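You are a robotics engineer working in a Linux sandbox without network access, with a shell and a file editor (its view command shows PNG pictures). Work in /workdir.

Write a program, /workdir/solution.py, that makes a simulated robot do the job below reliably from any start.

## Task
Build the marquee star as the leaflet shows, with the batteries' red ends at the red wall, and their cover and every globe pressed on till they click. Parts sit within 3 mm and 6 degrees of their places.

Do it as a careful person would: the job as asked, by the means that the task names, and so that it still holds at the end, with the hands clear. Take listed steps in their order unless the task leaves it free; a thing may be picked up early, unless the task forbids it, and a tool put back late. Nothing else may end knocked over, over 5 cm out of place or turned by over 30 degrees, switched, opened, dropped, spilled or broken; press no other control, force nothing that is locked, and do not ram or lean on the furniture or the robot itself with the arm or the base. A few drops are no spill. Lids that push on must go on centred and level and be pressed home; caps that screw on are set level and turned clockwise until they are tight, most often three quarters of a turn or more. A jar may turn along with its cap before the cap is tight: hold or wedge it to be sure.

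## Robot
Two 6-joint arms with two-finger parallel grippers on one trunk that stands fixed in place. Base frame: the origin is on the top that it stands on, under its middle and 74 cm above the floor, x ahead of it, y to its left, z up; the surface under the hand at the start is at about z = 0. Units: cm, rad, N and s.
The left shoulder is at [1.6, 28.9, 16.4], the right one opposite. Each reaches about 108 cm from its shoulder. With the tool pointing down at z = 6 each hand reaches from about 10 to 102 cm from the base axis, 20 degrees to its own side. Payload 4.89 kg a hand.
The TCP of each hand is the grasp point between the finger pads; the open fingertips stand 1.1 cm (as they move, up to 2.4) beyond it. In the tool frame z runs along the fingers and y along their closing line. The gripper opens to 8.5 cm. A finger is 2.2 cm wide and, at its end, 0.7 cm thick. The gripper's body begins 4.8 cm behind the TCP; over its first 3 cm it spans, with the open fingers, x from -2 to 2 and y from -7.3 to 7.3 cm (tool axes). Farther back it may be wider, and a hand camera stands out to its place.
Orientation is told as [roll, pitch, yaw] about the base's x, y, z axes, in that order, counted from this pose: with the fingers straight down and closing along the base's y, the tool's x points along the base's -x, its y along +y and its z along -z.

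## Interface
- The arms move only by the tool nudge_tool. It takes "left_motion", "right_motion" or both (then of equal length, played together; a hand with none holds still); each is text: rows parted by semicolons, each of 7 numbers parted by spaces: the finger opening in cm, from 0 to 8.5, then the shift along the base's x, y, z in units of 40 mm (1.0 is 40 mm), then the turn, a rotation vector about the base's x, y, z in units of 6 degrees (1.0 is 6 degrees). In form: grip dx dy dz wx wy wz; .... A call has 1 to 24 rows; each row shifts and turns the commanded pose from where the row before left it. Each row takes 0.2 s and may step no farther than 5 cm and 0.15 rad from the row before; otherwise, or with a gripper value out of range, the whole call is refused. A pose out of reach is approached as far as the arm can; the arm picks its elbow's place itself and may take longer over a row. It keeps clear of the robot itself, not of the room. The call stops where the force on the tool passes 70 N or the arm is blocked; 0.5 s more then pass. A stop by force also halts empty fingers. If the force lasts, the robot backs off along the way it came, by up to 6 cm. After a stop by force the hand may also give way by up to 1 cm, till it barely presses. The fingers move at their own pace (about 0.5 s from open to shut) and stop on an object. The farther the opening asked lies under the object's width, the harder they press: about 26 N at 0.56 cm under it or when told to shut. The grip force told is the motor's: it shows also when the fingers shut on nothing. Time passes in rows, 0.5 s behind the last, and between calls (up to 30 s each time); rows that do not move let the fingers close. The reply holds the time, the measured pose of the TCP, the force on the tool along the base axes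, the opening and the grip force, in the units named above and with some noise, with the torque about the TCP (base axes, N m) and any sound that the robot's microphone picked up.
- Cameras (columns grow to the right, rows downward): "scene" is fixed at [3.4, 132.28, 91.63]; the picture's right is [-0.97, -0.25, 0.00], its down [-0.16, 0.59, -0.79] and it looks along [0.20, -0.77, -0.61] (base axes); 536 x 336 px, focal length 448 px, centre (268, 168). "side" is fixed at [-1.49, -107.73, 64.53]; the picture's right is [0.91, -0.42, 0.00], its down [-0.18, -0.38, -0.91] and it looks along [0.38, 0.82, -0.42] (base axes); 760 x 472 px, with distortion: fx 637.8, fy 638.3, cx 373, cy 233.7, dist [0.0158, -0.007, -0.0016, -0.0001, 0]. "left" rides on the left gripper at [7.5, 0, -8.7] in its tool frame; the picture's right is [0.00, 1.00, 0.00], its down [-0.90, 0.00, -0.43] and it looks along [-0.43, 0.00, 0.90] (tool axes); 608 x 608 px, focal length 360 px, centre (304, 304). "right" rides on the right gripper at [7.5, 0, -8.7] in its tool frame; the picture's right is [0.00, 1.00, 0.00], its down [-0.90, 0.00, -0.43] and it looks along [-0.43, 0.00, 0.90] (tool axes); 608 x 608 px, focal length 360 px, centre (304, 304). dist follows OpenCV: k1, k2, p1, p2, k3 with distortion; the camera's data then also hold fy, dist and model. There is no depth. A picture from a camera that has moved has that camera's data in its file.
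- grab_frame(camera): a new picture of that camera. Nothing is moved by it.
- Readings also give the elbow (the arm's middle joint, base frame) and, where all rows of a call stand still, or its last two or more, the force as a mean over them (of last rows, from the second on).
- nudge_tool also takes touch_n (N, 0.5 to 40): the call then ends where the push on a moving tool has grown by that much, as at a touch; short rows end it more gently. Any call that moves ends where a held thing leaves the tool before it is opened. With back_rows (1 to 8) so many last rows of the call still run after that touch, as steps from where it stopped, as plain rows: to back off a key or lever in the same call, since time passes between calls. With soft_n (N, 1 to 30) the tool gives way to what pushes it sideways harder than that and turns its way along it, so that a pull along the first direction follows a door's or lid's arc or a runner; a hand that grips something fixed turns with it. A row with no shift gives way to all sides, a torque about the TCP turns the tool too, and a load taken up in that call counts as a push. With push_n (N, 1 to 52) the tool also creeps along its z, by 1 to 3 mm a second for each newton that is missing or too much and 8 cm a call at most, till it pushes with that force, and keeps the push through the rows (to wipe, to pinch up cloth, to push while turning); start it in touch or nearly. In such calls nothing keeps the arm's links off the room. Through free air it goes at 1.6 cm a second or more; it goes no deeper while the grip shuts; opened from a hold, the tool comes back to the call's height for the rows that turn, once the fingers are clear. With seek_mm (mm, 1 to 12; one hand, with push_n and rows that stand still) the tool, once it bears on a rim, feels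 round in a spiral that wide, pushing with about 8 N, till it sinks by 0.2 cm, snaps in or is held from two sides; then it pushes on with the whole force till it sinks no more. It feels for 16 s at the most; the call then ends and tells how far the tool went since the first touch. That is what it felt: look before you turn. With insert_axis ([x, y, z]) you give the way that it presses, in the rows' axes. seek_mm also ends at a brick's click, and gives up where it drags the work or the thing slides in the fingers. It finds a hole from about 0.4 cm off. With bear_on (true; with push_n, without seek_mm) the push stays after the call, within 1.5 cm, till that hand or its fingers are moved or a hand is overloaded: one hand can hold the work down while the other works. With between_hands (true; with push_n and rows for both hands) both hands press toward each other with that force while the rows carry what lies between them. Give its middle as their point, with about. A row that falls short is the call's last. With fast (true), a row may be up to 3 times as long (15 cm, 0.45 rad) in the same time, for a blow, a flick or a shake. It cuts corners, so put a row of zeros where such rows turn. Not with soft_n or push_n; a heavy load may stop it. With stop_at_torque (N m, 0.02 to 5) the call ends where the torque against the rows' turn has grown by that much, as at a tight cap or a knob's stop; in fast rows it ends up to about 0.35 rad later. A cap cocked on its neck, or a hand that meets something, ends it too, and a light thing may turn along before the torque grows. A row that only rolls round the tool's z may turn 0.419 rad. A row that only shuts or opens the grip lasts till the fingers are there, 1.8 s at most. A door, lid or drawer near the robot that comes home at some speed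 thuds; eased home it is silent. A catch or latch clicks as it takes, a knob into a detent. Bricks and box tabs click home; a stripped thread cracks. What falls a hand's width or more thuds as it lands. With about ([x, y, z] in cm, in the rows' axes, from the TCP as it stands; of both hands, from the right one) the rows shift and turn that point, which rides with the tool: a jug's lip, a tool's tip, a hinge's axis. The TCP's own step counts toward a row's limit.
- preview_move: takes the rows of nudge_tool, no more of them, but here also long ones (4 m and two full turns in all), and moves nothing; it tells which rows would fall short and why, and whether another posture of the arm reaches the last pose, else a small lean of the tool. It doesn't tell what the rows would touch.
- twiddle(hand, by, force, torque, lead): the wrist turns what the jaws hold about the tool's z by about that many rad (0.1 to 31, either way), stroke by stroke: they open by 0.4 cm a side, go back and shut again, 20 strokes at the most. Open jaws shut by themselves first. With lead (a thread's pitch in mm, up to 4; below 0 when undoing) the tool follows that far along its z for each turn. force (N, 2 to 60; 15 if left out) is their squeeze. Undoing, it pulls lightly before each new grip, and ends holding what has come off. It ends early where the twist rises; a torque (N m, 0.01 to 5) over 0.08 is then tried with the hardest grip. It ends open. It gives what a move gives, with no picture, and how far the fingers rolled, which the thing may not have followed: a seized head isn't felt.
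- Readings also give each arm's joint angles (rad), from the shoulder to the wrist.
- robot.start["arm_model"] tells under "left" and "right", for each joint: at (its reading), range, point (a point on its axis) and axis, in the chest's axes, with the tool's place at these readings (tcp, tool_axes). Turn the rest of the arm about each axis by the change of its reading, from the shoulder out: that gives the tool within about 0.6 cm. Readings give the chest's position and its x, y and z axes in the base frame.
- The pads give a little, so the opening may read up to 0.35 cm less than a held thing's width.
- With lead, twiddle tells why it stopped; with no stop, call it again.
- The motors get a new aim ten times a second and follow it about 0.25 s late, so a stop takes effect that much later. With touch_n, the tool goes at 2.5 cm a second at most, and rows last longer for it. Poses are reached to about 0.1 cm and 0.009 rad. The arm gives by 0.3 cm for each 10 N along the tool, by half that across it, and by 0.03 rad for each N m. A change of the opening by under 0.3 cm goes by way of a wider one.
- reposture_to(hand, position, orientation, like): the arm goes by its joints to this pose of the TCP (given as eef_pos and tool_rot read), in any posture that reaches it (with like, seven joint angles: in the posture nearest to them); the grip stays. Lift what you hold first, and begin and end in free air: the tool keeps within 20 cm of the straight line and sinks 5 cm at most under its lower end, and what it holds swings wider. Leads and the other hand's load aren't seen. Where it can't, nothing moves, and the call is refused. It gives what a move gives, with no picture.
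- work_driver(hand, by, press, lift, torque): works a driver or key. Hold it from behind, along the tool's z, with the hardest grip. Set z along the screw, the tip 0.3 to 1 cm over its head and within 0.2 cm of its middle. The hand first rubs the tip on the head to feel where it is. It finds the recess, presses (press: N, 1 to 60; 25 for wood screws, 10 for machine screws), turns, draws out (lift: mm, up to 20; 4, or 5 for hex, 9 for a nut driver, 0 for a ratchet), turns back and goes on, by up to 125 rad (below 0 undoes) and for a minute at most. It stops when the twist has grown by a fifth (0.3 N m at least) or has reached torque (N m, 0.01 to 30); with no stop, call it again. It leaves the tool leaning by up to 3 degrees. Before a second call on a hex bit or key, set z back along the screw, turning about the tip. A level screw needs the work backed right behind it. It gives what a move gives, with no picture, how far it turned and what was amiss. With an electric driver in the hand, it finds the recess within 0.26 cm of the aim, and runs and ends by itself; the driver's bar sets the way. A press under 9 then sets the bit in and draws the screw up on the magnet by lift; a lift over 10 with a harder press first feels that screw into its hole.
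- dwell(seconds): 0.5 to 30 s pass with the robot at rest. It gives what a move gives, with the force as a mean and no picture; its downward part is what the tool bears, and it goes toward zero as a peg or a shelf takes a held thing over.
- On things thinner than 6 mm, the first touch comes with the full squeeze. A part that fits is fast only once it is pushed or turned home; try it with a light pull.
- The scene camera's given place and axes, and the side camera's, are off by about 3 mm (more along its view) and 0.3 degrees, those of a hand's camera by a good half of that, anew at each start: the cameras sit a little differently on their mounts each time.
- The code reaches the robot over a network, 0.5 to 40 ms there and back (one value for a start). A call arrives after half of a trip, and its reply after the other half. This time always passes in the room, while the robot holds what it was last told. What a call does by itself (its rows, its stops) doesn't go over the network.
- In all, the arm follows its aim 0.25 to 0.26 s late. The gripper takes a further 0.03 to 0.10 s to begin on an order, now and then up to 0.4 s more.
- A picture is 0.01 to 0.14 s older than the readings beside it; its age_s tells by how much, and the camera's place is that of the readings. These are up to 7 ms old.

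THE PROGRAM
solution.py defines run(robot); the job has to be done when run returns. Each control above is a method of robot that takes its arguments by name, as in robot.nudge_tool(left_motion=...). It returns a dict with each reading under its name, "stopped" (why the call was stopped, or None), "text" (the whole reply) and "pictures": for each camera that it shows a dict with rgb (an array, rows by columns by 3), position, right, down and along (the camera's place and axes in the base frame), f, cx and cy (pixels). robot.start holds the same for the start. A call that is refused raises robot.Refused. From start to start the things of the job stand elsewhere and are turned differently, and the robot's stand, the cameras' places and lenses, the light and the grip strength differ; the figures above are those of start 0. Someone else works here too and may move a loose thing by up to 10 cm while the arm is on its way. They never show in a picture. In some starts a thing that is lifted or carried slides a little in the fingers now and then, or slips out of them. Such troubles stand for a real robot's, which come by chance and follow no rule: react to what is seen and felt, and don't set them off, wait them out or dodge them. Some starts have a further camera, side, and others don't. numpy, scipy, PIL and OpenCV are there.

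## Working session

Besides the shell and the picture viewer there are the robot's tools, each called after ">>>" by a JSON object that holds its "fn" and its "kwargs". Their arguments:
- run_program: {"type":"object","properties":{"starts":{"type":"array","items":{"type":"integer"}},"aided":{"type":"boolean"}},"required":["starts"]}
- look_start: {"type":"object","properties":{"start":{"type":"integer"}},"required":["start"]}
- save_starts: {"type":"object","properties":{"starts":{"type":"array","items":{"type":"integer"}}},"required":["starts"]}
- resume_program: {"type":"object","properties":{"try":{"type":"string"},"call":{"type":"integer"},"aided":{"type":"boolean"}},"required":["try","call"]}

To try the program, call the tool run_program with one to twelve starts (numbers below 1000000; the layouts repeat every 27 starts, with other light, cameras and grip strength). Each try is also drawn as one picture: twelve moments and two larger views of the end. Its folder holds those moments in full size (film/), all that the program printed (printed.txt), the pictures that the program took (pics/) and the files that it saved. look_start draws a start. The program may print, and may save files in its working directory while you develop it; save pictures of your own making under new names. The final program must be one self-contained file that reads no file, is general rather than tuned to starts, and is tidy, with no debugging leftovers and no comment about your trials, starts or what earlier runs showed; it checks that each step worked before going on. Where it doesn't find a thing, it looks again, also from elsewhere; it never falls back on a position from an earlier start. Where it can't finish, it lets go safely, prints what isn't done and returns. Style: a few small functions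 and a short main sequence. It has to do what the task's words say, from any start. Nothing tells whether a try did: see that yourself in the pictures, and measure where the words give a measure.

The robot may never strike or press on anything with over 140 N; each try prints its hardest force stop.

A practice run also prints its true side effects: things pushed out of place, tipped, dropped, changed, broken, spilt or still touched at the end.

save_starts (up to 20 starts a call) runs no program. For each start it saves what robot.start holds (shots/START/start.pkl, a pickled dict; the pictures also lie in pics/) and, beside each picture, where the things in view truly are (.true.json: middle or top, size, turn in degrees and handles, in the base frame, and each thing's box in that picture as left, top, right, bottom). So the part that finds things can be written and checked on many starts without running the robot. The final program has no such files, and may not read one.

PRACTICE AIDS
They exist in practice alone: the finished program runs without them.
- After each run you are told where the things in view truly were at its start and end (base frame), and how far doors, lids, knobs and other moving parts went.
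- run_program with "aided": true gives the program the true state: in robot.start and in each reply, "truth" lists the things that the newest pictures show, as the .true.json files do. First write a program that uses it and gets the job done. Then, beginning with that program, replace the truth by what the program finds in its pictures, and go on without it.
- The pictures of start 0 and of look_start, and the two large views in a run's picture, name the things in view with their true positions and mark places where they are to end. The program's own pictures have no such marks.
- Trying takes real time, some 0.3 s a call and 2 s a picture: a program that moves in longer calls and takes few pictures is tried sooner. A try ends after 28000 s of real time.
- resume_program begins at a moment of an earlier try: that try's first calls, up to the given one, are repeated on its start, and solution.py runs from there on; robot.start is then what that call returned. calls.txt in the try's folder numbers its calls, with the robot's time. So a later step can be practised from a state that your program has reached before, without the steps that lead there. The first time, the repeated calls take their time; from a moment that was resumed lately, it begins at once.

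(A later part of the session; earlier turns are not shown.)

>>> {"fn": "run_program", "kwargs": {"starts": [84,87,88,90,91,92,96,99,101,102,103,104]}}

```text
start 84: the program ran to its end; ended at 873 s after 587 calls; force stops 0; side effects: none; picture: runs/027_start84/film.png
truly, at the start (base frame, cm): marquee star middle [39.0, 14.5, 2.4], turned -93.0 degrees; star face middle [29.0, 50.6, 0.9], turned -1.0 degrees; green battery middle [23.0, -29.8, 0.7], turned -161.0 degrees; green battery middle [11.3, 16.0, 0.7], turned 105.0 degrees; battery cover middle [14.1, -8.2, 0.5], turned -1.0 degrees; pink globe middle [31.2, -6.6, 2.2], turned -87.0 degrees; white globe middle [31.5, -11.4, 2.2], turned -87.0 degrees; pink globe middle [32.1, -21.0, 2.2], turned -87.0 degrees; white globe middle [31.8, -16.2, 2.2], turned -87.0 degrees; pink globe middle [44.7, -6.0, 1.6], turned -19.0 degrees; white globe middle [34.4, -37.8, 1.6], turned -146.0 degrees; pink globe middle [37.0, -11.1, 2.2], turned -87.0 degrees; white globe middle [37.5, -20.7, 2.2], turned -87.0 degrees; pink globe middle [50.6, -14.5, 1.6], turned -43.0 degrees; white globe middle [45.6, -18.4, 1.6], turned -67.0 degrees; star leaflet middle [67.2, 15.4, 13.3], turned -88.0 degrees
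truly, at the end (base frame, cm): marquee star middle [38.9, 14.4, 2.4], turned -94.0 degrees; star face middle [37.9, 15.7, 4.5], turned -22.0 degrees; green battery middle [38.7, 14.4, 1.7], turned -93.0 degrees; pink globe middle [47.7, 13.8, 5.6], turned -75.0 degrees; white globe middle [36.1, 19.5, 5.6], turned -77.0 degrees; pink globe middle [29.5, 21.1, 5.6], turned -46.0 degrees; white globe middle [32.2, 14.8, 5.6], turned -76.0 degrees; pink globe middle [28.7, 9.0, 5.6], turned 8.0 degrees; white globe middle [41.8, 17.2, 5.6], turned -93.0 degrees; pink globe middle [41.2, 24.0, 5.6], turned -61.0 degrees; white globe middle [35.5, 9.6, 5.6], turned -61.0 degrees; pink globe middle [39.9, 4.5, 5.6], turned -17.0 degrees; white globe middle [41.4, 11.1, 5.6], turned -41.0 degrees
The star is built.

start 87: the program ran to its end; ended at 905 s after 695 calls; force stops 0; side effects: none; picture: runs/027_start87/film.png
truly, at the start (base frame, cm): marquee star middle [25.0, 14.3, 2.4], turned -89.0 degrees; star face middle [35.7, 49.9, 0.9], turned 22.0 degrees; green battery middle [9.9, -28.0, 0.7], turned 19.0 degrees; green battery middle [42.0, -15.3, 0.7], turned 108.0 degrees; battery cover middle [0.9, -15.4, 0.5], turned 26.0 degrees; pink globe middle [27.8, -7.1, 2.2], turned -90.0 degrees; white globe middle [27.8, -11.9, 2.2], turned -90.0 degrees; pink globe middle [27.8, -21.5, 2.2], turned -90.0 degrees; white globe middle [17.8, -17.3, 1.6], turned 72.0 degrees; pink globe middle [41.8, -6.3, 1.6], turned 169.0 degrees; white globe middle [19.0, -27.7, 1.6], turned -117.0 degrees; pink globe middle [33.3, -11.9, 2.2], turned -90.0 degrees; white globe middle [33.3, -21.5, 2.2], turned -90.0 degrees; pink globe middle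 [26.7, -31.5, 1.6], turned 102.0 degrees; white globe middle [33.3, -16.7, 2.2], turned -90.0 degrees; star leaflet middle [58.6, 5.9, 13.3], turned -84.0 degrees
truly, at the end (base frame, cm): marquee star middle [24.9, 14.4, 2.4], turned -89.0 degrees; star face middle [23.8, 15.6, 4.5], turned -17.0 degrees; green battery middle [22.0, 14.3, 1.7], turned -90.0 degrees; battery cover middle [23.4, 14.3, 3.0], turned 91.0 degrees; pink globe middle [33.7, 14.5, 5.6], turned -89.0 degrees; white globe middle [21.7, 19.3, 5.6], turned -74.0 degrees; pink globe middle [15.0, 20.3, 5.6], turned -30.0 degrees; white globe middle [18.2, 14.3, 5.6], turned 104.0 degrees; pink globe middle [15.2, 8.2, 5.6], turned -161.0 degrees; white globe middle [27.6, 11.4, 5.6], turned -88.0 degrees; pink globe middle [26.4, 24.2, 5.6], turned -59.0 degrees; white globe middle [27.6, 17.5, 5.6], turned -75.0 degrees; pink globe middle [26.7, 4.6, 5.6], turned 161.0 degrees; white globe middle [21.9, 9.4, 5.6], turned -74.0 degrees
The star is built.

start 88: the program ran to its end; ended at 825 s after 545 calls; force stops 0; side effects: none; picture: runs/027_start88/film.png
truly, at the start (base frame, cm): marquee star middle [37.9, 14.0, 2.4], turned 7.0 degrees; star face middle [37.0, 52.7, 0.9], turned 5.0 degrees; green battery middle [8.8, -16.0, 0.7], turned -124.0 degrees; green battery middle [12.7, 10.0, 0.7], turned -84.0 degrees; battery cover middle [21.7, -25.7, 0.5], turned -151.0 degrees; pink globe middle [25.9, -5.0, 2.2], turned -53.0 degrees; white globe middle [19.7, -16.6, 1.6], turned -161.0 degrees; pink globe middle [35.3, -21.3, 2.2], turned -84.0 degrees; white globe middle [34.9, -16.6, 2.2], turned -84.0 degrees; pink globe middle [39.4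, -6.5, 2.2], turned -84.0 degrees; white globe middle [31.7, -38.5, 1.6], turned -37.0 degrees; pink globe middle [43.4, -11.0, 1.6], turned 61.0 degrees; white globe middle [40.8, -20.8, 2.2], turned -84.0 degrees; pink globe middle [50.7, -25.2, 1.6], turned -134.0 degrees; white globe middle [40.3, -16.0, 2.2], turned -84.0 degrees; star leaflet middle [67.5, 18.8, 13.3], turned -85.0 degrees
truly, at the end (base frame, cm): marquee star middle [38.1, 13.7, 2.4], turned 8.0 degrees; star face middle [39.5, 12.8, 4.5], turned -65.0 degrees; green battery middle [38.1, 13.6, 1.7], turned 8.0 degrees; green battery middle [38.4, 10.9, 1.7], turned 8.0 degrees; battery cover middle [38.2, 12.3, 3.0], turned -172.0 degrees; pink globe middle [28.1, 14.1, 5.6], turned -47.0 degrees; white globe middle [40.7, 16.8, 5.6], turned -139.0 degrees; pink globe middle [33.4, 3.2, 5.6], turned -61.0 degrees; white globe middle [33.6, 10.0, 5.6], turned -91.0 degrees; pink globe middle [36.9, 22.5, 5.6], turned -61.0 degrees; white globe middle [34.7, 16.0, 5.6], turned 44.0 degrees; pink globe middle [45.4, 4.8, 5.6], turned 69.0 degrees; white globe middle [43.4, 11.3, 5.6], turned -63.0 degrees; pink globe middle [47.5, 16.7, 5.6], turned -97.0 degrees; white globe middle [38.9, 7.1, 5.6], turned -106.0 degrees
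The star is built.

start 90: the program ran to its end; ended at 808 s after 533 calls; force stops 0; side effects: none; picture: runs/027_start90/film.png
truly, at the start (base frame, cm): marquee star middle [31.0, 19.3, 2.4], turned -81.0 degrees; star face middle [32.9, 56.5, 0.9], turned 16.0 degrees; green battery middle [44.6, -14.4, 0.7], turned -136.0 degrees; green battery middle [10.4, 19.7, 0.7], turned -124.0 degrees; battery cover middle [13.3, -13.7, 0.5], turned 21.0 degrees; pink globe middle [26.5, -1.7, 2.2], turned -91.0 degrees; white globe middle [26.4, -6.5, 2.2], turned -91.0 degrees; pink globe middle [26.3, -16.1, 2.2], turned -91.0 degrees; white globe middle [26.3, -11.3, 2.2], turned -91.0 degrees; pink globe middle [37.8, -1.2, 1.6], turned -49.0 degrees; white globe middle [25.2, -27.6, 1.6], turned 131.0 degrees; pink globe middle [44.3, -5.8, 1.6], turned -12.0 degrees; white globe middle [31.8, -16.2, 2.2], turned -91.0 degrees; pink globe middle [45.7, -23.4, 1.6], turned 178.0 degrees; white globe middle [31.8, -11.4, 2.2], turned -91.0 degrees; star leaflet middle [61.0, 6.3, 13.3], turned -85.0 degrees
truly, at the end (base frame, cm): marquee star middle [30.7, 19.1, 2.4], turned -81.0 degrees; star face middle [29.5, 20.3, 4.5], turned -9.0 degrees; green battery middle [30.6, 19.1, 1.7], turned -81.0 degrees; pink globe middle [39.4, 20.5, 5.6], turned -81.0 degrees; white globe middle [26.9, 23.5, 5.6], turned -82.0 degrees; pink globe middle [22.0, 11.6, 5.6], turned -68.0 degrees; white globe middle [24.1, 18.1, 5.6], turned -82.0 degrees; pink globe middle [20.1, 23.6, 5.6], turned -8.0 degrees; white globe middle [32.9, 22.6, 5.6], turned 159.0 degrees; pink globe middle [30.9, 29.1, 5.6], turned 12.0 degrees; white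 globe middle [33.9, 16.5, 5.6], turned -68.0 degrees; pink globe middle [33.9, 9.7, 5.6], turned -128.0 degrees; white globe middle [28.4, 13.7, 5.6], turned -81.0 degrees
The star is built.

start 91: the program ran to its end; ended at 1280 s after 914 calls; force stops 0; side effects: none; picture: runs/027_start91/film.png
truly, at the start (base frame, cm): marquee star middle [31.3, -5.1, 2.4], turned -94.0 degrees; star face middle [35.2, 29.4, 0.9], turned 15.0 degrees; green battery middle [15.3, -49.1, 0.7], turned -122.0 degrees; green battery middle [4.0, -27.0, 0.7], turned -16.0 degrees; battery cover middle [21.9, -39.5, 0.5], turned -180.0 degrees; pink globe middle [29.7, -23.8, 1.2], turned -148.0 degrees; white globe middle [32.8, -31.9, 2.2], turned -90.0 degrees; pink globe middle [32.8, -41.5, 2.2], turned -90.0 degrees; white globe middle [28.2, -41.4, 1.6], turned -126.0 degrees; pink globe middle [45.5, -26.8, 1.6], turned 157.0 degrees; white globe middle [34.4, -51.5, 1.2], turned -42.0 degrees; pink globe middle [38.3, -31.9, 2.2], turned -90.0 degrees; white globe middle [54.1, -45.1, 1.6], turned -14.0 degrees; pink globe middle [26.4, -47.2, 1.6], turned 164.0 degrees; white globe middle [42.7, -39.3, 1.6], turned 135.0 degrees; star leaflet middle [63.8, -16.7, 13.3], turned -106.0 degrees
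truly, at the end (base frame, cm): marquee star middle [31.2, -5.1, 2.4], turned -93.0 degrees; star face middle [31.1, -5.0, 4.5], turned -93.0 degrees; green battery middle [31.1, -5.1, 1.7], turned -93.0 degrees; green battery middle [28.4, -4.9, 1.7], turned -93.0 degrees; battery cover middle [29.8, -5.0, 3.0], turned -93.0 degrees; pink globe middle [32.4, -15.0, 5.6], turned 67.0 degrees; white globe middle [28.5, 0.0, 5.6], turned -48.0 degrees; pink globe middle [21.1, -10.6, 5.6], turned -3.0 degrees; white globe middle [27.9, -9.9, 5.6], turned -51.0 degrees; pink globe middle [33.5, 4.6, 5.6], turned -156.0 degrees; white globe middle [33.8, -8.3, 5.6], turned -10.0 degrees; pink globe middle [40.1, -5.6, 5.6], turned -63.0 degrees; pink globe middle [21.8, 1.5, 5.6], turned -79.0 degrees; white globe middle [34.2, -2.2, 5.6], turned -168.0 degrees; globe holder middle [35.7, -36.9, 0.6], turned -89.0 degrees
Fitting a battery: the fingers missed the battery.
The star is built.

start 92: the program ran to its end; ended at 827 s after 555 calls; force stops 0; side effects: none; picture: runs/027_start92/film.png
truly, at the start (base frame, cm): marquee star middle [32.7, 22.7, 2.4], turned -97.0 degrees; star face middle [38.5, 58.0, 0.9], turned -70.0 degrees; green battery middle [8.2, 14.8, 0.7], turned -61.0 degrees; green battery middle [41.8, -25.2, 0.7], turned 56.0 degrees; battery cover middle [18.7, -12.0, 0.5], turned 30.0 degrees; pink globe middle [27.8, -2.1, 2.2], turned -90.0 degrees; white globe middle [27.8, -6.9, 2.2], turned -90.0 degrees; pink globe middle [27.8, -16.5, 2.2], turned -90.0 degrees; white globe middle [27.8, -11.7, 2.2], turned -90.0 degrees; pink globe middle [39.1, 0.9, 1.6], turned -52.0 degrees; white globe middle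 [17.1, -25.2, 1.6], turned 5.0 degrees; pink globe middle [45.8, -4.9, 1.6], turned 87.0 degrees; white globe middle [33.3, -16.5, 2.2], turned -90.0 degrees; pink globe middle [42.9, -11.2, 1.6], turned 0.0 degrees; white globe middle [48.3, -12.8, 1.6], turned 14.0 degrees; star leaflet middle [62.6, 13.9, 13.3], turned -92.0 degrees
truly, at the end (base frame, cm): marquee star middle [32.4, 22.5, 2.4], turned -97.0 degrees; star face middle [32.3, 22.5, 4.5], turned -97.0 degrees; green battery middle [29.6, 22.9, 1.7], turned -97.0 degrees; green battery middle [32.3, 22.6, 1.7], turned -97.0 degrees; battery cover middle [30.9, 22.7, 3.0], turned 83.0 degrees; pink globe middle [35.3, 32.1, 5.6], turned -82.0 degrees; white globe middle [25.8, 23.4, 5.6], turned -67.0 degrees; pink globe middle [23.4, 29.8, 5.6], turned -53.0 degrees; white globe middle [29.9, 27.8, 5.6], turned -67.0 degrees; pink globe middle [41.1, 21.5, 5.6], turned -45.0 degrees; white globe middle [34.7, 19.2, 5.6], turned 13.0 degrees; pink globe middle [32.9, 12.6, 5.6], turned 109.0 degrees; white globe middle [28.7, 18.0, 5.6], turned -52.0 degrees; pink globe middle [21.9, 17.7, 5.6], turned 39.0 degrees; white globe middle [35.5, 25.3, 5.6], turned 52.0 degrees
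The star is built.

start 96: the program ran to its end; ended at 1111 s after 694 calls; force stops 0; side effects: none; picture: runs/027_start96/film.png
truly, at the start (base frame, cm): marquee star middle [28.8, 20.4, 2.4], turned -91.0 degrees; star face middle [26.9, 53.6, 0.9], turned 176.0 degrees; green battery middle [10.4, 6.9, 0.7], turned 65.0 degrees; green battery middle [18.3, -30.6, 0.7], turned 24.0 degrees; battery cover middle [14.1, -19.8, 0.5], turned -70.0 degrees; pink globe middle [27.8, -2.1, 2.2], turned -90.0 degrees; white globe middle [24.0, -6.6, 1.2], turned -83.0 degrees; pink globe middle [27.8, -16.5, 2.2], turned -90.0 degrees; white globe middle [24.4, -11.9, 1.6], turned -100.0 degrees; pink globe middle [44.2, -3.1, 1.6], turned 88.0 degrees; white globe middle [30.6, -24.4, 1.6], turned -2.0 degrees; pink globe middle [50.8, -6.6, 1.6], turned 153.0 degrees; white globe middle [42.3, -8.6, 1.6], turned -11.0 degrees; pink globe middle [41.6, -24.6, 1.6], turned 111.0 degrees; white globe middle [33.3, -11.7, 2.2], turned -90.0 degrees; star leaflet middle [58.8, 29.6, 13.3], turned -80.0 degrees
truly, at the end (base frame, cm): marquee star middle [28.5, 20.5, 2.4], turned -91.0 degrees; star face middle [25.8, 19.7, 4.5], turned 125.0 degrees; green battery middle [28.4, 20.5, 1.7], turned -91.0 degrees; battery cover middle [27.0, 20.5, 3.0], turned -91.0 degrees; pink globe middle [37.3, 20.4, 5.6], turned -76.0 degrees; white globe middle [31.2, 17.4, 5.6], turned -29.0 degrees; pink globe middle [18.6, 14.6, 5.6], turned -60.0 degrees; white globe middle [21.8, 20.6, 5.6], turned -72.0 degrees; pink globe middle [18.8, 26.7, 5.6], turned 132.0 degrees; white globe middle [31.3, 23.5, 5.6], turned 43.0 degrees; pink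 globe middle [30.3, 30.3, 5.6], turned -177.0 degrees; white globe middle [25.4, 15.6, 5.6], turned -94.0 degrees; pink globe middle [30.1, 10.7, 5.6], turned 169.0 degrees; white globe middle [25.5, 25.5, 5.6], turned -61.0 degrees
Fitting a white globe: the fingers missed the white globe.
The star is built.

start 99: the program ran to its end; ended at 1210 s after 566 calls; force stops 0; side effects: none; picture: runs/027_start99/film.png
truly, at the start (base frame, cm): marquee star middle [37.3, 14.4, 2.4], turned -92.0 degrees; star face middle [32.9, 49.1, 0.9], turned -79.0 degrees; green battery middle [17.1, 16.2, 0.7], turned -163.0 degrees; green battery middle [20.8, -16.0, 0.7], turned -136.0 degrees; battery cover middle [11.9, -18.7, 0.5], turned 86.0 degrees; pink globe middle [32.8, -7.1, 2.2], turned -90.0 degrees; white globe middle [20.8, -12.8, 1.2], turned -53.0 degrees; pink globe middle [32.8, -21.5, 2.2], turned -90.0 degrees; white globe middle [32.8, -16.7, 2.2], turned -90.0 degrees; pink globe middle [38.3, -7.1, 2.2], turned -90.0 degrees; white globe middle [26.1, -28.8, 1.6], turned -119.0 degrees; pink globe middle [38.3, -11.9, 2.2], turned -90.0 degrees; white globe middle [53.9, -14.6, 1.6], turned -38.0 degrees; pink globe middle [35.3, -32.4, 1.6], turned 9.0 degrees; white globe middle [46.0, -13.0, 1.6], turned -165.0 degrees; star leaflet middle [65.2, 21.0, 13.3], turned -95.0 degrees
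truly, at the end (base frame, cm): marquee star middle [37.2, 14.3, 2.4], turned -92.0 degrees; star face middle [32.9, 49.1, 0.9], turned -79.0 degrees; green battery middle [34.3, 14.5, 1.7], turned -92.0 degrees; green battery middle [37.0, 14.3, 1.7], turned -92.0 degrees; battery cover middle [13.0, -26.1, 0.5], turned 89.0 degrees; pink globe middle [32.8, -7.1, 2.2], turned -90.0 degrees; white globe middle [20.8, -12.8, 1.2], turned -53.0 degrees; pink globe middle [32.8, -21.5, 2.2], turned -90.0 degrees; white globe middle [32.8, -16.7, 2.2], turned -90.0 degrees; pink globe middle [38.3, -7.1, 2.2], turned -90.0 degrees; white globe middle [26.1, -28.8, 1.6], turned -119.0 degrees; pink globe middle [38.3, -11.9, 2.2], turned -90.0 degrees; white globe middle [53.9, -14.6, 1.6], turned -38.0 degrees; pink globe middle [35.3, -32.4, 1.6], turned 9.0 degrees; white globe middle [46.0, -13.0, 1.6], turned -165.0 degrees
Fitting a cover: the fingers missed the cover.
Fitting a cover: the fingers missed the cover.
Fitting a cover: the fingers missed the cover.
Fitting a cover: the fingers missed the cover.
Fitting a cover: the fingers missed the cover.
Fitting a cover: the fingers missed the cover.
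Not fitted: cover, face, white globe, white globe, white globe, white globe, white globe, pink globe, pink globe, pink globe, pink globe, pink globe.

start 101: the program ran to its end; ended at 876 s after 584 calls; force stops 0; side effects: none; picture: runs/027_start101/film.png
truly, at the start (base frame, cm): marquee star middle [35.7, 5.6, 2.4], turned -102.0 degrees; star face middle [32.2, 43.6, 0.9], turned 82.0 degrees; green battery middle [8.5, -0.7, 0.7], turned 97.0 degrees; green battery middle [8.3, -7.0, 0.7], turned 25.0 degrees; battery cover middle [13.2, -22.6, 0.5], turned 143.0 degrees; pink globe middle [29.7, -16.9, 1.6], turned -109.0 degrees; white globe middle [32.8, -21.9, 2.2], turned -90.0 degrees; pink globe middle [32.8, -31.5, 2.2], turned -90.0 degrees; white globe middle [32.8, -26.7, 2.2], turned -90.0 degrees; pink globe middle [38.3, -17.1, 2.2], turned -90.0 degrees; white globe middle [32.2, -39.6, 1.6], turned 90.0 degrees; pink globe middle [52.5, -19.5, 1.6], turned 65.0 degrees; white globe middle [38.3, -31.5, 2.2], turned -90.0 degrees; pink globe middle [54.8, -27.9, 1.6], turned 114.0 degrees; white globe middle [47.3, -19.3, 1.6], turned 81.0 degrees; star leaflet middle [66.7, 6.7, 13.3], turned -89.0 degrees
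truly, at the end (base frame, cm): marquee star middle [35.5, 5.8, 2.4], turned -102.0 degrees; star face middle [33.1, 7.1, 4.5], turned 42.0 degrees; green battery middle [35.4, 5.8, 1.7], turned -102.0 degrees; green battery middle [32.7, 6.4, 1.7], turned -102.0 degrees; pink globe middle [44.1, 4.0, 5.6], turned -104.0 degrees; white globe middle [28.9, 7.2, 5.6], turned -87.0 degrees; pink globe middle [24.6, 1.9, 5.6], turned -42.0 degrees; white globe middle [31.4, 1.6, 5.6], turned -87.0 degrees; pink globe middle [27.1, 13.8, 5.6], turned -42.0 degrees; white globe middle [38.8, 8.2, 5.6], turned 169.0 degrees; pink globe middle [39.2, 15.0, 5.6], turned 96.0 degrees; white globe middle [37.5, 2.2, 5.6], turned -57.0 degrees; pink globe middle [35.1, -4.1, 5.6], turned 145.0 degrees; white globe middle [33.5, 11.3, 5.6], turned 114.0 degrees; globe holder middle [35.6, -26.7, 0.6], turned -90.0 degrees
The star is built.

start 102: the program ran to its end; ended at 861 s after 590 calls; force stops 0; side effects: none; picture: runs/027_start102/film.png
truly, at the start (base frame, cm): marquee star middle [35.1, 13.0, 2.4], turned -90.0 degrees; star face middle [34.6, 48.4, 0.9], turned -7.0 degrees; green battery middle [22.1, -28.1, 0.7], turned 84.0 degrees; green battery middle [13.2, -23.4, 0.7], turned -25.0 degrees; battery cover middle [21.8, -19.9, 0.5], turned -66.0 degrees; pink globe middle [31.6, -5.7, 2.2], turned -88.0 degrees; white globe middle [31.7, -10.5, 2.2], turned -88.0 degrees; pink globe middle [32.0, -20.1, 2.2], turned -88.0 degrees; white globe middle [31.9, -15.3, 2.2], turned -88.0 degrees; pink globe middle [45.4, -6.4, 1.6], turned 106.0 degrees; white globe middle [33.0, -28.0, 1.6], turned 108.0 degrees; pink globe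 middle [37.2, -10.3, 2.2], turned -88.0 degrees; white globe middle [56.4, -25.1, 1.6], turned -91.0 degrees; pink globe middle [29.9, -34.5, 1.6], turned -146.0 degrees; white globe middle [52.6, -6.3, 1.6], turned -159.0 degrees; star leaflet middle [66.1, 20.6, 13.3], turned -92.0 degrees
truly, at the end (base frame, cm): marquee star middle [34.8, 12.9, 2.4], turned -90.0 degrees; star face middle [33.7, 14.2, 4.5], turned -18.0 degrees; battery cover middle [33.3, 12.9, 3.0], turned -90.0 degrees; pink globe middle [43.6, 12.9, 5.6], turned -73.0 degrees; white globe middle [31.7, 8.0, 5.6], turned -89.0 degrees; pink globe middle [25.0, 6.9, 5.6], turned -44.0 degrees; white globe middle [28.1, 12.9, 5.6], turned -74.0 degrees; pink globe middle [36.5, 22.7, 5.6], turned 135.0 degrees; white globe middle [37.5, 16.0, 5.6], turned 147.0 degrees; pink globe middle [25.0, 19.0, 5.6], turned -56.0 degrees; white globe middle [37.5, 9.9, 5.6], turned -47.0 degrees; pink globe middle [36.5, 3.1, 5.6], turned -89.0 degrees; white globe middle [31.7, 17.9, 5.6], turned -131.0 degrees
The star is built.

start 103: the program ran to its end; ended at 875 s after 574 calls; force stops 0; side effects: none; picture: runs/027_start103/film.png
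truly, at the start (base frame, cm): marquee star middle [35.1, 13.0, 2.4], turned -90.0 degrees; star face middle [35.4, 46.0, 0.9], turned -90.0 degrees; green battery middle [9.1, 1.7, 0.7], turned -2.0 degrees; green battery middle [15.7, 5.9, 0.7], turned 18.0 degrees; battery cover middle [17.1, -23.9, 0.5], turned -5.0 degrees; pink globe middle [17.2, -6.0, 1.6], turned 114.0 degrees; white globe middle [32.8, -11.9, 2.2], turned -90.0 degrees; pink globe middle [32.8, -21.5, 2.2], turned -90.0 degrees; white globe middle [32.8, -16.7, 2.2], turned -90.0 degrees; pink globe middle [38.3, -7.1, 2.2], turned -90.0 degrees; white globe middle [19.0, -14.8, 1.6], turned 157.0 degrees; pink globe middle [51.7, -7.3, 1.6], turned 22.0 degrees; white globe middle [46.8, -23.4, 1.6], turned 12.0 degrees; pink globe middle [30.9, -38.5, 1.6], turned 49.0 degrees; white globe middle [48.9, -13.6, 1.6], turned -111.0 degrees; star leaflet middle [67.4, 3.2, 13.3], turned -86.0 degrees
truly, at the end (base frame, cm): marquee star middle [34.9, 12.9, 2.4], turned -90.0 degrees; star face middle [33.9, 11.7, 4.5], turned -162.0 degrees; battery cover middle [33.4, 12.9, 3.0], turned 89.0 degrees; pink globe middle [25.1, 19.0, 5.6], turned 130.0 degrees; white globe middle [31.8, 17.9, 5.6], turned -59.0 degrees; pink globe middle [25.1, 6.9, 5.6], turned -45.0 degrees; white globe middle [37.6, 16.0, 5.6], turned -91.0 degrees; pink globe middle [43.7, 12.9, 5.6], turned -75.0 degrees; white globe middle [31.8, 8.0, 5.6], turned 156.0 degrees; pink globe middle [36.7, 22.7, 5.6], turned 52.0 degrees; white globe middle [37.6, 9.9, 5.6], turned 57.0 degrees; pink globe middle [36.6, 3.1, 5.6], turned 123.0 degrees; white globe middle [28.2, 13.0, 5.6], turned -66.0 degrees
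The star is built.

start 104: the program ran to its end; ended at 837 s after 562 calls; force stops 0; side effects: none; picture: runs/027_start104/film.png
truly, at the start (base frame, cm): marquee star middle [36.6, 13.5, 2.4], turned -88.0 degrees; star face middle [38.3, 49.9, 0.9], turned -167.0 degrees; green battery middle [31.0, -38.1, 0.7], turned 87.0 degrees; green battery middle [13.1, 0.3, 0.7], turned -146.0 degrees; battery cover middle [17.3, -18.1, 0.5], turned -157.0 degrees; pink globe middle [14.5, 8.4, 1.6], turned 148.0 degrees; white globe middle [32.8, -11.9, 2.2], turned -90.0 degrees; pink globe middle [32.8, -21.5, 2.2], turned -90.0 degrees; white globe middle [32.8, -16.7, 2.2], turned -90.0 degrees; pink globe middle [45.6, -8.3, 1.6], turned -152.0 degrees; white globe middle [20.4, -31.2, 1.6], turned -95.0 degrees; pink globe middle [38.3, -11.9, 2.2], turned -90.0 degrees; white globe middle [38.3, -21.5, 2.2], turned -90.0 degrees; pink globe middle [46.5, -29.8, 1.6], turned 51.0 degrees; white globe middle [38.3, -16.7, 2.2], turned -90.0 degrees; star leaflet middle [65.1, 7.6, 13.3], turned -92.0 degrees
truly, at the end (base frame, cm): marquee star middle [36.2, 13.3, 2.4], turned -88.0 degrees; star face middle [33.6, 12.4, 4.5], turned 128.0 degrees; green battery middle [36.1, 13.3, 1.7], turned -88.0 degrees; pink globe middle [45.0, 13.6, 5.6], turned 134.0 degrees; white globe middle [29.5, 13.1, 5.6], turned -88.0 degrees; pink globe middle [37.6, 23.2, 5.6], turned -58.0 degrees; white globe middle [33.3, 8.3, 5.6], turned -88.0 degrees; pink globe middle [26.6, 7.0, 5.6], turned -136.0 degrees; white globe middle [39.0, 10.4, 5.6], turned -84.0 degrees; pink globe middle [26.2, 19.1, 5.6], turned -58.0 degrees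; white globe middle [38.8, 16.5, 5.6], turned -88.0 degrees; pink globe middle [38.3, 3.6, 5.6], turned 96.0 degrees; white globe middle [33.0, 18.2, 5.6], turned -88.0 degrees
The star is built.
```

```bash
cd /workdir; ls; cat mk.sh; wc -l src/*; cat runs/027_start99/printed.txt | tail -20; grep -E "TROUBLE|choose|shut|held|pressed|STEP" runs/027_start99/trace.txt | head -80
```

```text
__pycache__
dev
mk.sh
pics
runs
shots
solution.py
src
start0
summ.py
summ2.py
v
#!/bin/sh
cd /workdir; cat src/[a-z]_*.py > solution.py; [ "$1" = final ] || cat dev/dbg.py >> solution.py; python -m py_compile solution.py; wc -l solution.py
  169 src/a_head.py
  157 src/b_arm.py
  210 src/c_vision.py
  153 src/d_find.py
  225 src/e_bench.py
  192 src/f_steps.py
 1106 total
Fitting a cover: the fingers missed the cover.
Fitting a cover: the fingers missed the cover.
Fitting a cover: the fingers missed the cover.
Fitting a cover: the fingers missed the cover.
Fitting a cover: the fingers missed the cover.
Fitting a cover: the fingers missed the cover.
Not fitted: cover, face, white globe, white globe, white globe, white globe, white globe, pink globe, pink globe, pink globe, pink globe, pink globe.
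   0    0 STEP 0 battery real 0
  43   66   choose grip a battery cost 0.48 [17.14 16.37  2.57 16.93  0.  ] clear 3.90 [  17.14   16.37    0.72 -163.07    0.  ] q0.99 ready
  47  100   choose grip a battery cost 0.28 [17.08 16.28  2.57 17.    0.  ] clear 3.90 [  17.08   16.28    0.73 -163.      0.  ] q0.93 ready
  51  109    shut 1.46 [17.06 16.18  2.6 ]
  55  116   held [-0.09  0.02  1.8 ] change [-0.09  0.02 -0.05] turn 0.36 q0.96/2 pitch -1.5
  78  144   pressed True off [ 0.01 -0.01  0.01] yaw -0.01
  81  148 STEP 1 battery real 316
  82  148   choose grip a battery cost 3.84 [ 19.77 -16.89   2.57  44.5    0.  ] clear 0.75 [  20.77  -15.9     0.72 -135.5     0.  ] q0.98 RELAY lean 0
  85  152   choose grip a battery cost 3.31 [ 19.82 -16.92   2.57  44.68   0.  ] clear 0.74 [  20.82  -15.93    0.73 -135.32    0.  ] q0.92 RELAY lean 0
  89  161    shut 1.44 [ 19.78 -16.92   2.54]
  91  163   choose put the battery down cost 0.01 [ 47.63 -23.29   2.57  12.     0.  ] clear 4.30 [ 49.   -23.     0.72 192.     0.  ] q1.00 RELAY lean 0
  97  177   choose grip a battery cost 0.04 [ 49.   -23.     2.57  12.     0.  ] clear 4.30 [ 49.   -23.     0.72 192.     0.  ] q1.00 ready
 100  178   choose grip a battery cost 0.22 [ 49.01 -22.95   2.57  12.02   0.  ] clear 4.19 [  49.01  -22.95    0.73 -167.98    0.  ] q0.93 ready
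 104  187    shut 1.47 [ 48.95 -22.93   2.5 ]
 108  193   held [-0.1   0.03  1.74] change [-0.1   0.03 -0.11] turn 0.11 q0.94/1 pitch -1.6
 132  222   pressed True off [-0.    0.05  0.03] yaw 0.11
 135  226 STEP 2 cover real 408
 140  226   choose grip a cover cost 3.67 [ 11.92 -18.3    3.08  85.73  15.  ] clear 4.69 [ 11.89 -18.67   0.38  85.73   0.  ] q0.99 RELAY lean 15
 147  231   choose grip a cover cost 2.88 [ 11.92 -18.26   3.11  85.74  15.  ] clear 4.69 [ 11.89 -18.64   0.41  85.74   0.  ] q1.00 RELAY lean 15
 151  241    shut 0.0 [ 11.86 -18.26   3.03]
 152  242 TROUBLE the fingers missed the cover
 206  338   choose grip a cover cost -6.62 [19.49 -3.92  9.1  80.52  0.  ] clear 8.19 [19.49 -3.92  6.6  80.52  0.  ] q0.89 RELAY lean 0
 219  392   choose grip a cover cost -6.09 [ 2.79  4.29  7.9  89.96  0.  ] clear 9.00 [ 2.79  4.29  5.4  89.96  0.  ] q0.66 RELAY lean 0
 234  428   choose grip a cover cost -6.20 [13.61 -4.92  5.2  80.53  0.  ] clear 7.52 [13.61 -4.92  2.7  80.53  0.  ] q0.67 RELAY lean 0
 247  462   choose grip a cover cost -6.38 [16.93 -5.13  4.2  -9.48  0.  ] clear 4.69 [ 16.93  -5.13   1.7  170.52   0.  ] q0.69 RELAY lean 0
 252  486    shut 0.01 [16.97 -4.95  4.16]
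 253  486 TROUBLE the fingers missed the cover
 308  580   choose grip a cover cost -5.82 [14.11 -4.66  7.5  80.58  0.  ] clear 5.13 [14.11 -4.66  5.   80.58  0.  ] q0.65 RELAY lean 0
 322  635   choose grip a cover cost -6.39 [16.94 -5.13  4.3  -9.46  0.  ] clear 4.77 [ 16.94  -5.13   1.8  170.54   0.  ] q0.69 RELAY lean 0
 327  658    shut 0.0 [16.96 -5.09  4.3 ]
 328  659 TROUBLE the fingers missed the cover
 382  750   choose grip a cover cost -5.49 [ 15.94  -4.27   7.64  82.73 -27.  ] clear 0.49 [16.03 -3.55  4.9  82.73  0.  ] q0.74 RELAY lean -27
 395  806   choose grip a cover cost -6.69 [18.38 -4.12  7.   82.23  0.  ] clear 2.05 [18.38 -4.12  4.5  82.23  0.  ] q0.76 RELAY lean 0
 408  837   choose grip a cover cost -5.37 [14.49 -4.58  4.59 80.47 45.  ] clear 0.45 [14.28 -5.85  2.   80.47  0.  ] q0.69 RELAY lean 45
 413  857    shut 0.0 [14.52 -4.62  4.56]
 414  858 TROUBLE the fingers missed the cover
 468  953   choose grip a cover cost -6.70 [19.45 -3.91  9.1  80.55  0.  ] clear 1.07 [19.45 -3.91  6.6  80.55  0.  ] q0.91 RELAY lean 0
 481 1007   choose grip a cover cost -6.37 [14.45 -5.76  4.6  80.48  0.  ] clear 3.58 [ 14.45  -5.76   2.1  260.48   0.  ] q0.67 RELAY lean 0
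 485 1025    shut 0.0 [14.51 -5.69  4.56]
 486 1026 TROUBLE the fingers missed the cover
 541 1121   choose grip a cover cost -5.89 [ 15.54  -3.69   7.2   82.12 -15.  ] clear 0.57 [15.59 -3.32  4.5  82.12  0.  ] q0.75 RELAY lean -15
 557 1176   choose grip a cover cost -6.06 [ 15.94  -5.52   7.4   -9.48 -15.  ] clear 0.84 [ 16.31  -5.58   4.7  170.52   0.  ] q0.67 RELAY lean -15
 562 1201    shut 0.0 [16.01 -5.4   7.39]
 563 1202 TROUBLE the fingers missed the cover
```

```bash
cd /workdir; cat src/a_head.py src/b_arm.py
```

```text
"""Builds the marquee star: batteries, cover, face, white globes, pink globes.

Lengths are in cm, angles in rad. A pose is [x, y, z, yaw, pitch]. The right hand fits the
small parts and the left hand the face. Everything is found with the two hand cameras.
"""
import contextlib
import copy
import itertools
import re
from dataclasses import dataclass, replace

import cv2
import numpy as np
from scipy import ndimage
from scipy.optimize import least_squares
from scipy.spatial import KDTree
from scipy.spatial.transform import Rotation

deg = np.radians
PI = np.pi


# ---------------------------------------------------------------- geometry

def wrap(angle, period=2 * PI):
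    return (angle + period / 2) % period - period / 2


def heading(angle):
    return np.stack([np.cos(angle), np.sin(angle)], -1)


def bearing(vector):
    return np.arctan2(vector[1], vector[0])


def gap(a, b):
    """The distance between two places, seen from above."""
    return np.linalg.norm(np.asarray(a)[..., :2] - np.asarray(b)[..., :2], axis=-1)


def turned(yaw, pitch=0.0, roll=0.0):
    (cy, cp, cr), (sy, sp, sr) = np.cos([yaw, pitch, roll]), np.sin([yaw, pitch, roll])
    return np.array([[cy * cp, -sy, cy * sp], [sy * cp, cy, sy * sp], [-sp, 0, cp]]) @ [[1, 0, 0], [0, cr, -sr], [0, sr, cr]]


def facing(direction):
    """Axes whose z points this way."""
    return turned(bearing(direction), np.arctan2(np.hypot(*direction[:2]), direction[2]))


def tool_axes(pose):
    return turned(*pose[3:]) * [-1, 1, -1]


def placed(points, pose):
    """Points of a thing's own frame in the base frame."""
    return np.asarray(points) @ turned(*pose[3:]).T + pose[:3]


def at_height(pose, z):
    return np.r_[pose[:2], z, pose[3:]]


def backed(pose, distance):
    """The pose, moved back along the fingers."""
    return np.r_[placed([0, 0, distance], pose), pose[3:]]


def star_corners(tip, notch):
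    return np.c_[heading(np.arange(10) * PI / 5) * np.tile([tip, notch], 5)[:, None], np.zeros(10)]


def box_corners(length, width, heights=(0,)):
    return np.array([[x * length / 2, y * width / 2, z] for z in heights
                     for x, y in ((1, 1), (-1, 1), (-1, -1), (1, -1))])


def circle(radius, z=0.0, count=32):
    return np.c_[radius * heading(np.arange(count) * 2 * PI / count), np.full(count, z)]


def along_edges(corners, spacing):
    """Points along a closed polygon, and the direction of its edge at each."""
    edges = np.roll(corners, -1, 0) - corners
    ends = np.cumsum(np.linalg.norm(edges, axis=1))
    way = np.arange(spacing / 2, ends[-1], spacing)
    index = np.searchsorted(ends, way)
    unit = edges[index] / np.linalg.norm(edges[index], axis=1)[:, None]
    return corners[index] + edges[index] - unit * (ends[index] - way)[:, None], unit


def spheres(points, radius):
    return np.c_[points, np.full(len(points), radius)]


# ---------------------------------------------------------------- the robot and the kit

BASES = {'left': np.array([6.0, 42.0]), 'right': np.array([6.0, -42.0])}
ARM_OFFSET, WRIST_HEIGHT, FINGERTIP = 13.3, 24.2, 2.35
GIVE = 0.03  # cm that the arm yields for each newton
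TOUCH, FIRM, HARD = 4, 8, 17  # pushes, in N
SURVEY_HEIGHT, CARRY_HEIGHT = 32.0, 12.0
PARKING = {'left': (-26, 68), 'right': (38, -56)}
# Where each hand looks at the table from: x, y, and its turn and lean in degrees
STATIONS = {'left': [(48, 25, 0, 0), (36, 25, 0, 15), (50, 52, 0, 0), (42, 60, 0, 20)],
            'right': [(52, -40, 0, 0), (40, -44, 15, 20), (32, -18, 20, 20), (22, -2, -30, 20),
                      (36, 12, -50, 15), (48, -12, -20, 0)]}

LEAFLET_SIZE, SLOPE = np.array([19.3, 42.0, 26.5]), deg(63)
RIM, BALL, NECK_END, LYING = 4.72, 1.3, 2.05, deg(73)
RIM_OUTSIDE, RIM_INSIDE, FACE = star_corners(15.48, 7.9), star_corners(14.62, 7.465), star_corners(14.43, 7.36)
LEDS = star_corners(10.27, 5.18)
BATTERY, BAND = np.vstack([circle(0.735, end) for end in (-2.44, 2.44)])[:, ::-1], circle(0.725, 1.33)[:, ::-1]
COVER = box_corners(5.9, 5.2, (-0.25, 0))
NECK = np.vstack([circle(0.7, -1), circle(0.7, -NECK_END)])


@dataclass
class Kind:
    """How a kind of part is handled. Its origin is the middle of its plate's top, of its ball or of its axis."""
    rest: float  # the origin's height when it stands on the table
    grip: float  # the height of the gripped point over the origin
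    room: float  # the room for the fingertips under that point
    widths: tuple  # between the pads: in the proper grip, and crosswise
    turns: int  # in how many turns it fits its place
    entry: float  # a part that touches higher than this over its seat has missed the opening
    clicks: bool
    solid: np.ndarray  # spheres that fill it
    slack: float = 0.0  # how far from its middle it can be lifted

    @property
    def radius(self):
        return max(gap(self.solid, [0, 0]) + self.solid[:, 3])


GLOBE = Kind(2.05, 0, 1.3, (2.5, 3.35), 24, 0.35, True, np.array([[0, 0, 0, BALL], [0, 0, -1.4, 0.7]]))
KINDS = {
    'battery': Kind(0.725, 0, 0.7, (1.45, 4.9), 1, 1.05, True, spheres(np.outer(np.arange(-2, 3), [0.9, 0, 0]), 0.75), 1.4),
    'cover': Kind(0.3, 0.4, 0.45, (1.17, 3.4), 2, 0.6, True,
                  np.r_[spheres(along_edges(COVER[4:], 0.5)[0], 0.1), spheres(box_corners(2.6, 0.4), 0.8)]),
    'face': Kind(0.4, 0.65, 0.7, (3.4, 3.4), 5, 0.25, False,
                 np.r_[spheres(along_edges(FACE, 0.7)[0], 0.1), [[0, 0, 0, 2]]]),
    'white globe': GLOBE, 'pink globe': GLOBE}
BODY = np.r_[spheres(along_edges(star_corners(15.05, 7.7), 0.5)[0] + [0, 0, RIM - 0.3], 0.35),
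             spheres(LEDS + [0, 0, 3], 0.85), spheres(LEDS + [0, 0, 4.4], 0.3),
             spheres(np.mgrid[-2.4:2.5:0.4, -2.8:2.9:5.6, 2.2:2.3].reshape(3, -1).T, 0.25)]


@dataclass(eq=False)
class Part:
    """A battery's yaw points to its red end; a lying globe has a pitch, and its neck points away from its yaw."""
    name: str
    pose: np.ndarray
    quality: float = 1.0
    raised: bool = False  # whether it lies on something else than the table


# The leaflet's steps, in the body's frame: x points to a tip, and the red wall lies toward -y
STEPS = [Part('battery', np.array([-1.345, 0, 1.7, -PI / 2, 0])),
         Part('battery', np.array([1.345, 0, 1.7, -PI / 2, 0])),
         Part('cover', np.array([0, 0, 2.75, PI / 2, 0])),
         Part('face', np.array([0, 0, 4.0, 0, 0])),
         *[Part('white globe', np.r_[led[:2], 6.0, 0, 0]) for led in LEDS[1::2]],
         *[Part('pink globe', np.r_[led[:2], 6.0, 0, 0]) for led in LEDS[0::2]]]


class Trouble(Exception):
    """An attempt has failed."""


# ---------------------------------------------------------------- moving

@dataclass
class Hold:
    """How a part sits between the fingers."""
    name: str
    width: float
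    offset: np.ndarray  # its origin in the tool's frame
    turn: float  # its yaw less the hand's
    lean: float  # the hand's pitch when it is put down
    rest: float  # the height of its origin when it is put down
    ready: bool  # whether it can be fitted in this grip

    def hand_pose(self, origin, yaw):
        """The hand's pose that brings the part to this place and yaw."""
        pose = np.r_[origin, yaw - self.turn, self.lean]
        return np.r_[origin - tool_axes(pose) @ self.offset, pose[3:]]


class Arm:
    """One arm. It keeps count of the commanded pose (aim, aim_axes), from which all rows start."""

    def __init__(self, robot, side):
        self.robot, self.side, self.base, self.camera = robot, side, BASES[side], Camera()
        self.read(robot.start)
        self.grip, self.hold, self.clicked = 8.5, None, False
        self.aim, self.aim_axes = self.measured(), self.axes

    def read(self, reply):
        self.pos = np.array(reply[self.side + '_eef_pos'], float)
        self.axes = Rotation.from_euler('xyz', reply[self.side + '_tool_rot']).as_matrix() * [-1, 1, -1]
        self.opening, self.push = reply[self.side + '_opening'], reply[self.side + '_contact_force'][2]

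    def measured(self):
        pitch = np.arctan2(self.axes[2, 0], -self.axes[2, 2])
        return self.wound(np.r_[self.pos, bearing(self.axes[:, 1]) - PI / 2, pitch])

    def look(self):
        return View(self.robot.grab_frame(camera=self.side)['pictures'][self.side], self.camera, self.opening)

    def wrist(self, pose):
        return backed(pose, WRIST_HEIGHT)[:2] - self.base

    def twist(self, pose):
        """How far the last joint is from the middle of its range at this pose."""
        skew = np.arcsin(min(1.0, ARM_OFFSET / np.linalg.norm(self.wrist(pose))))
        return pose[3] - bearing(self.wrist(pose)) - np.sign(self.base[1]) * skew

    def wound(self, pose):
        """The same pose, with the yaw that lies within the last joint's range."""
        twist = self.twist(pose)
        return pose + [0, 0, 0, wrap(twist) - twist, 0]

    def at_ease(self, pose):
        return abs(wrap(self.twist(pose))) < 2.8 and np.linalg.norm(self.wrist(pose)) > 21

    def station(self, x, y, turn=0, lean=0, z=SURVEY_HEIGHT):
        """The pose at this place whose yaw is so many degrees from the middle of the last joint's range."""
        return np.array([x, y, z, deg(turn) - self.twist(np.array([x, y, z, 0, 0])), deg(lean)])

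    def rows(self, poses):
        """The rows that lead from the commanded pose through these poses."""
        rows, pos, axes = [], self.aim[:3], self.aim_axes
        for pose in poses:
            turn = Rotation.from_matrix(tool_axes(pose) @ axes.T).as_rotvec() / deg(6)
            rows.append(' '.join('%.5f' % v for v in [self.grip, *(pose[:3] - pos) / 4, *turn]))
            pos, axes = pose[:3], tool_axes(pose)
        return {self.side + '_motion': '; '.join(rows)}

    def reaches(self, poses):
        try:
            return 'every row is in reach' in self.robot.preview_move(**self.rows(poses))['text']
        except self.robot.Refused:
            return False

    def send(self, poses, **options):
        """Makes one call, and tells whether it ran to its end."""
        try:
            reply = self.robot.nudge_tool(**self.rows(poses), **options)
        except self.robot.Refused as refusal:
            raise Trouble(f'a move was refused ({refusal})') from refusal
        self.read(reply)
        for sound in re.findall('snap|pop', reply['text'].partition('heard:')[2]):
            self.clicked = sound == 'snap'
        short = 'out of reach' in reply['text']
        end = np.array(poses[-1], float)
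        if reply['stopped']:
            way = np.concatenate([np.linspace(a, b, 20) for a, b in zip([self.aim, *poses], poses)])
            end = min(way, key=lambda p: np.linalg.norm(p[:3] - self.pos) + np.linalg.norm(tool_axes(p) - self.axes))
        self.aim, self.aim_axes = end, tool_axes(end)
        if short or 'is now the measured one' in reply['text']:
            self.aim, self.aim_axes = self.measured(), self.axes
        if self.hold and self.opening < KINDS[self.hold.name].widths[0] - 0.6:
            name, self.hold = self.hold.name, None
            raise Trouble(f'the {name} left the fingers')
        return not (short or reply['stopped'])

    def move(self, *poses, step=3.0, rest=0, **options):
        """Goes through the poses in rows of at most step cm, and then rests for some rows."""
        way = [self.aim]
        for pose in poses:
            change = pose - way[-1]
            count = max(1, np.linalg.norm(change[:3]) / step, np.linalg.norm(change[3:]) / 0.12)
            way += list(np.linspace(way[-1], pose, int(np.ceil(count)) + 1)[1:])
        way = way[1:] + way[-1:] * rest
        if not all(self.send(way[i:i + 24], **options) for i in range(0, len(way), 24)):
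            return False
        if rest:
            error = self.pos - self.aim[:3]
            self.aim[:3] += error * np.where(abs(error) > 0.2, 0.8, 0.1)
        return True

    def trim(self):
        """Counts half of the hand's drift sideways and in turn to the commanded pose, so the next row makes up for it."""
        drift = Rotation.from_matrix(self.axes @ self.aim_axes.T).as_rotvec()
        self.aim_axes = Rotation.from_rotvec(drift / 2).as_matrix() @ self.aim_axes
        self.aim[:2] = (self.aim[:2] + self.pos[:2]) / 2

        self.grip = opening
        self.send([self.aim])

    def let_go(self):
        """Takes off most of the push, and opens the fingers a little."""
        if self.push > FIRM:
            self.move(backed(self.aim, GIVE * (self.push - TOUCH)))
        self.hold = None
        self.set_grip(self.opening + (0.6 if self.opening < 2 else 1.0))

    def withdraw(self):
        """Goes back along the fingers, and up to the height for travelling."""
        if self.aim[2] < CARRY_HEIGHT - 0.5:
            clear = backed(self.aim, np.clip(9 - self.aim[2], 0, 5))
            self.move(clear, at_height(clear, CARRY_HEIGHT), step=1.5)

    def route(self, goal, leaflet):
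        """Poses that lead to goal. The hand swings round its base upright, well away from the robot and the leaflet."""
        if gap(self.aim, goal) < 4 and np.linalg.norm(goal[3:] - self.aim[3:]) < 0.5:
            return [goal]
        ends = [(gap(pose, self.base), bearing(pose[:2] - self.base)) for pose in (self.aim, goal)]
        radius, angle = np.linspace(*ends, 9).T
        sag = KINDS[self.hold.name].radius * abs(np.sin(self.hold.lean)) if self.hold else 0
        way = np.linspace(self.aim, goal, 9)
        way[:, :2] = self.base + np.maximum(radius, 32)[:, None] * heading(angle)
        way[:, 2], way[:, 4] = max(self.aim[2], goal[2], CARRY_HEIGHT + sag), 0
        for pose in way:
            if leaflet and pose[2] < SURVEY_HEIGHT - 1:
                pose[:2] = leaflet.pushed_off(pose[:2], 11)
            pose[:2] *= max(1, 20 / gap(pose, [0, 0]))
        return [*way, goal]

    def travel(self, goal, leaflet):
        self.withdraw()
        if not self.move(*self.route(goal, leaflet), step=4, rest=2):
            raise Trouble(f'the {self.side} hand was stopped on its way')
```

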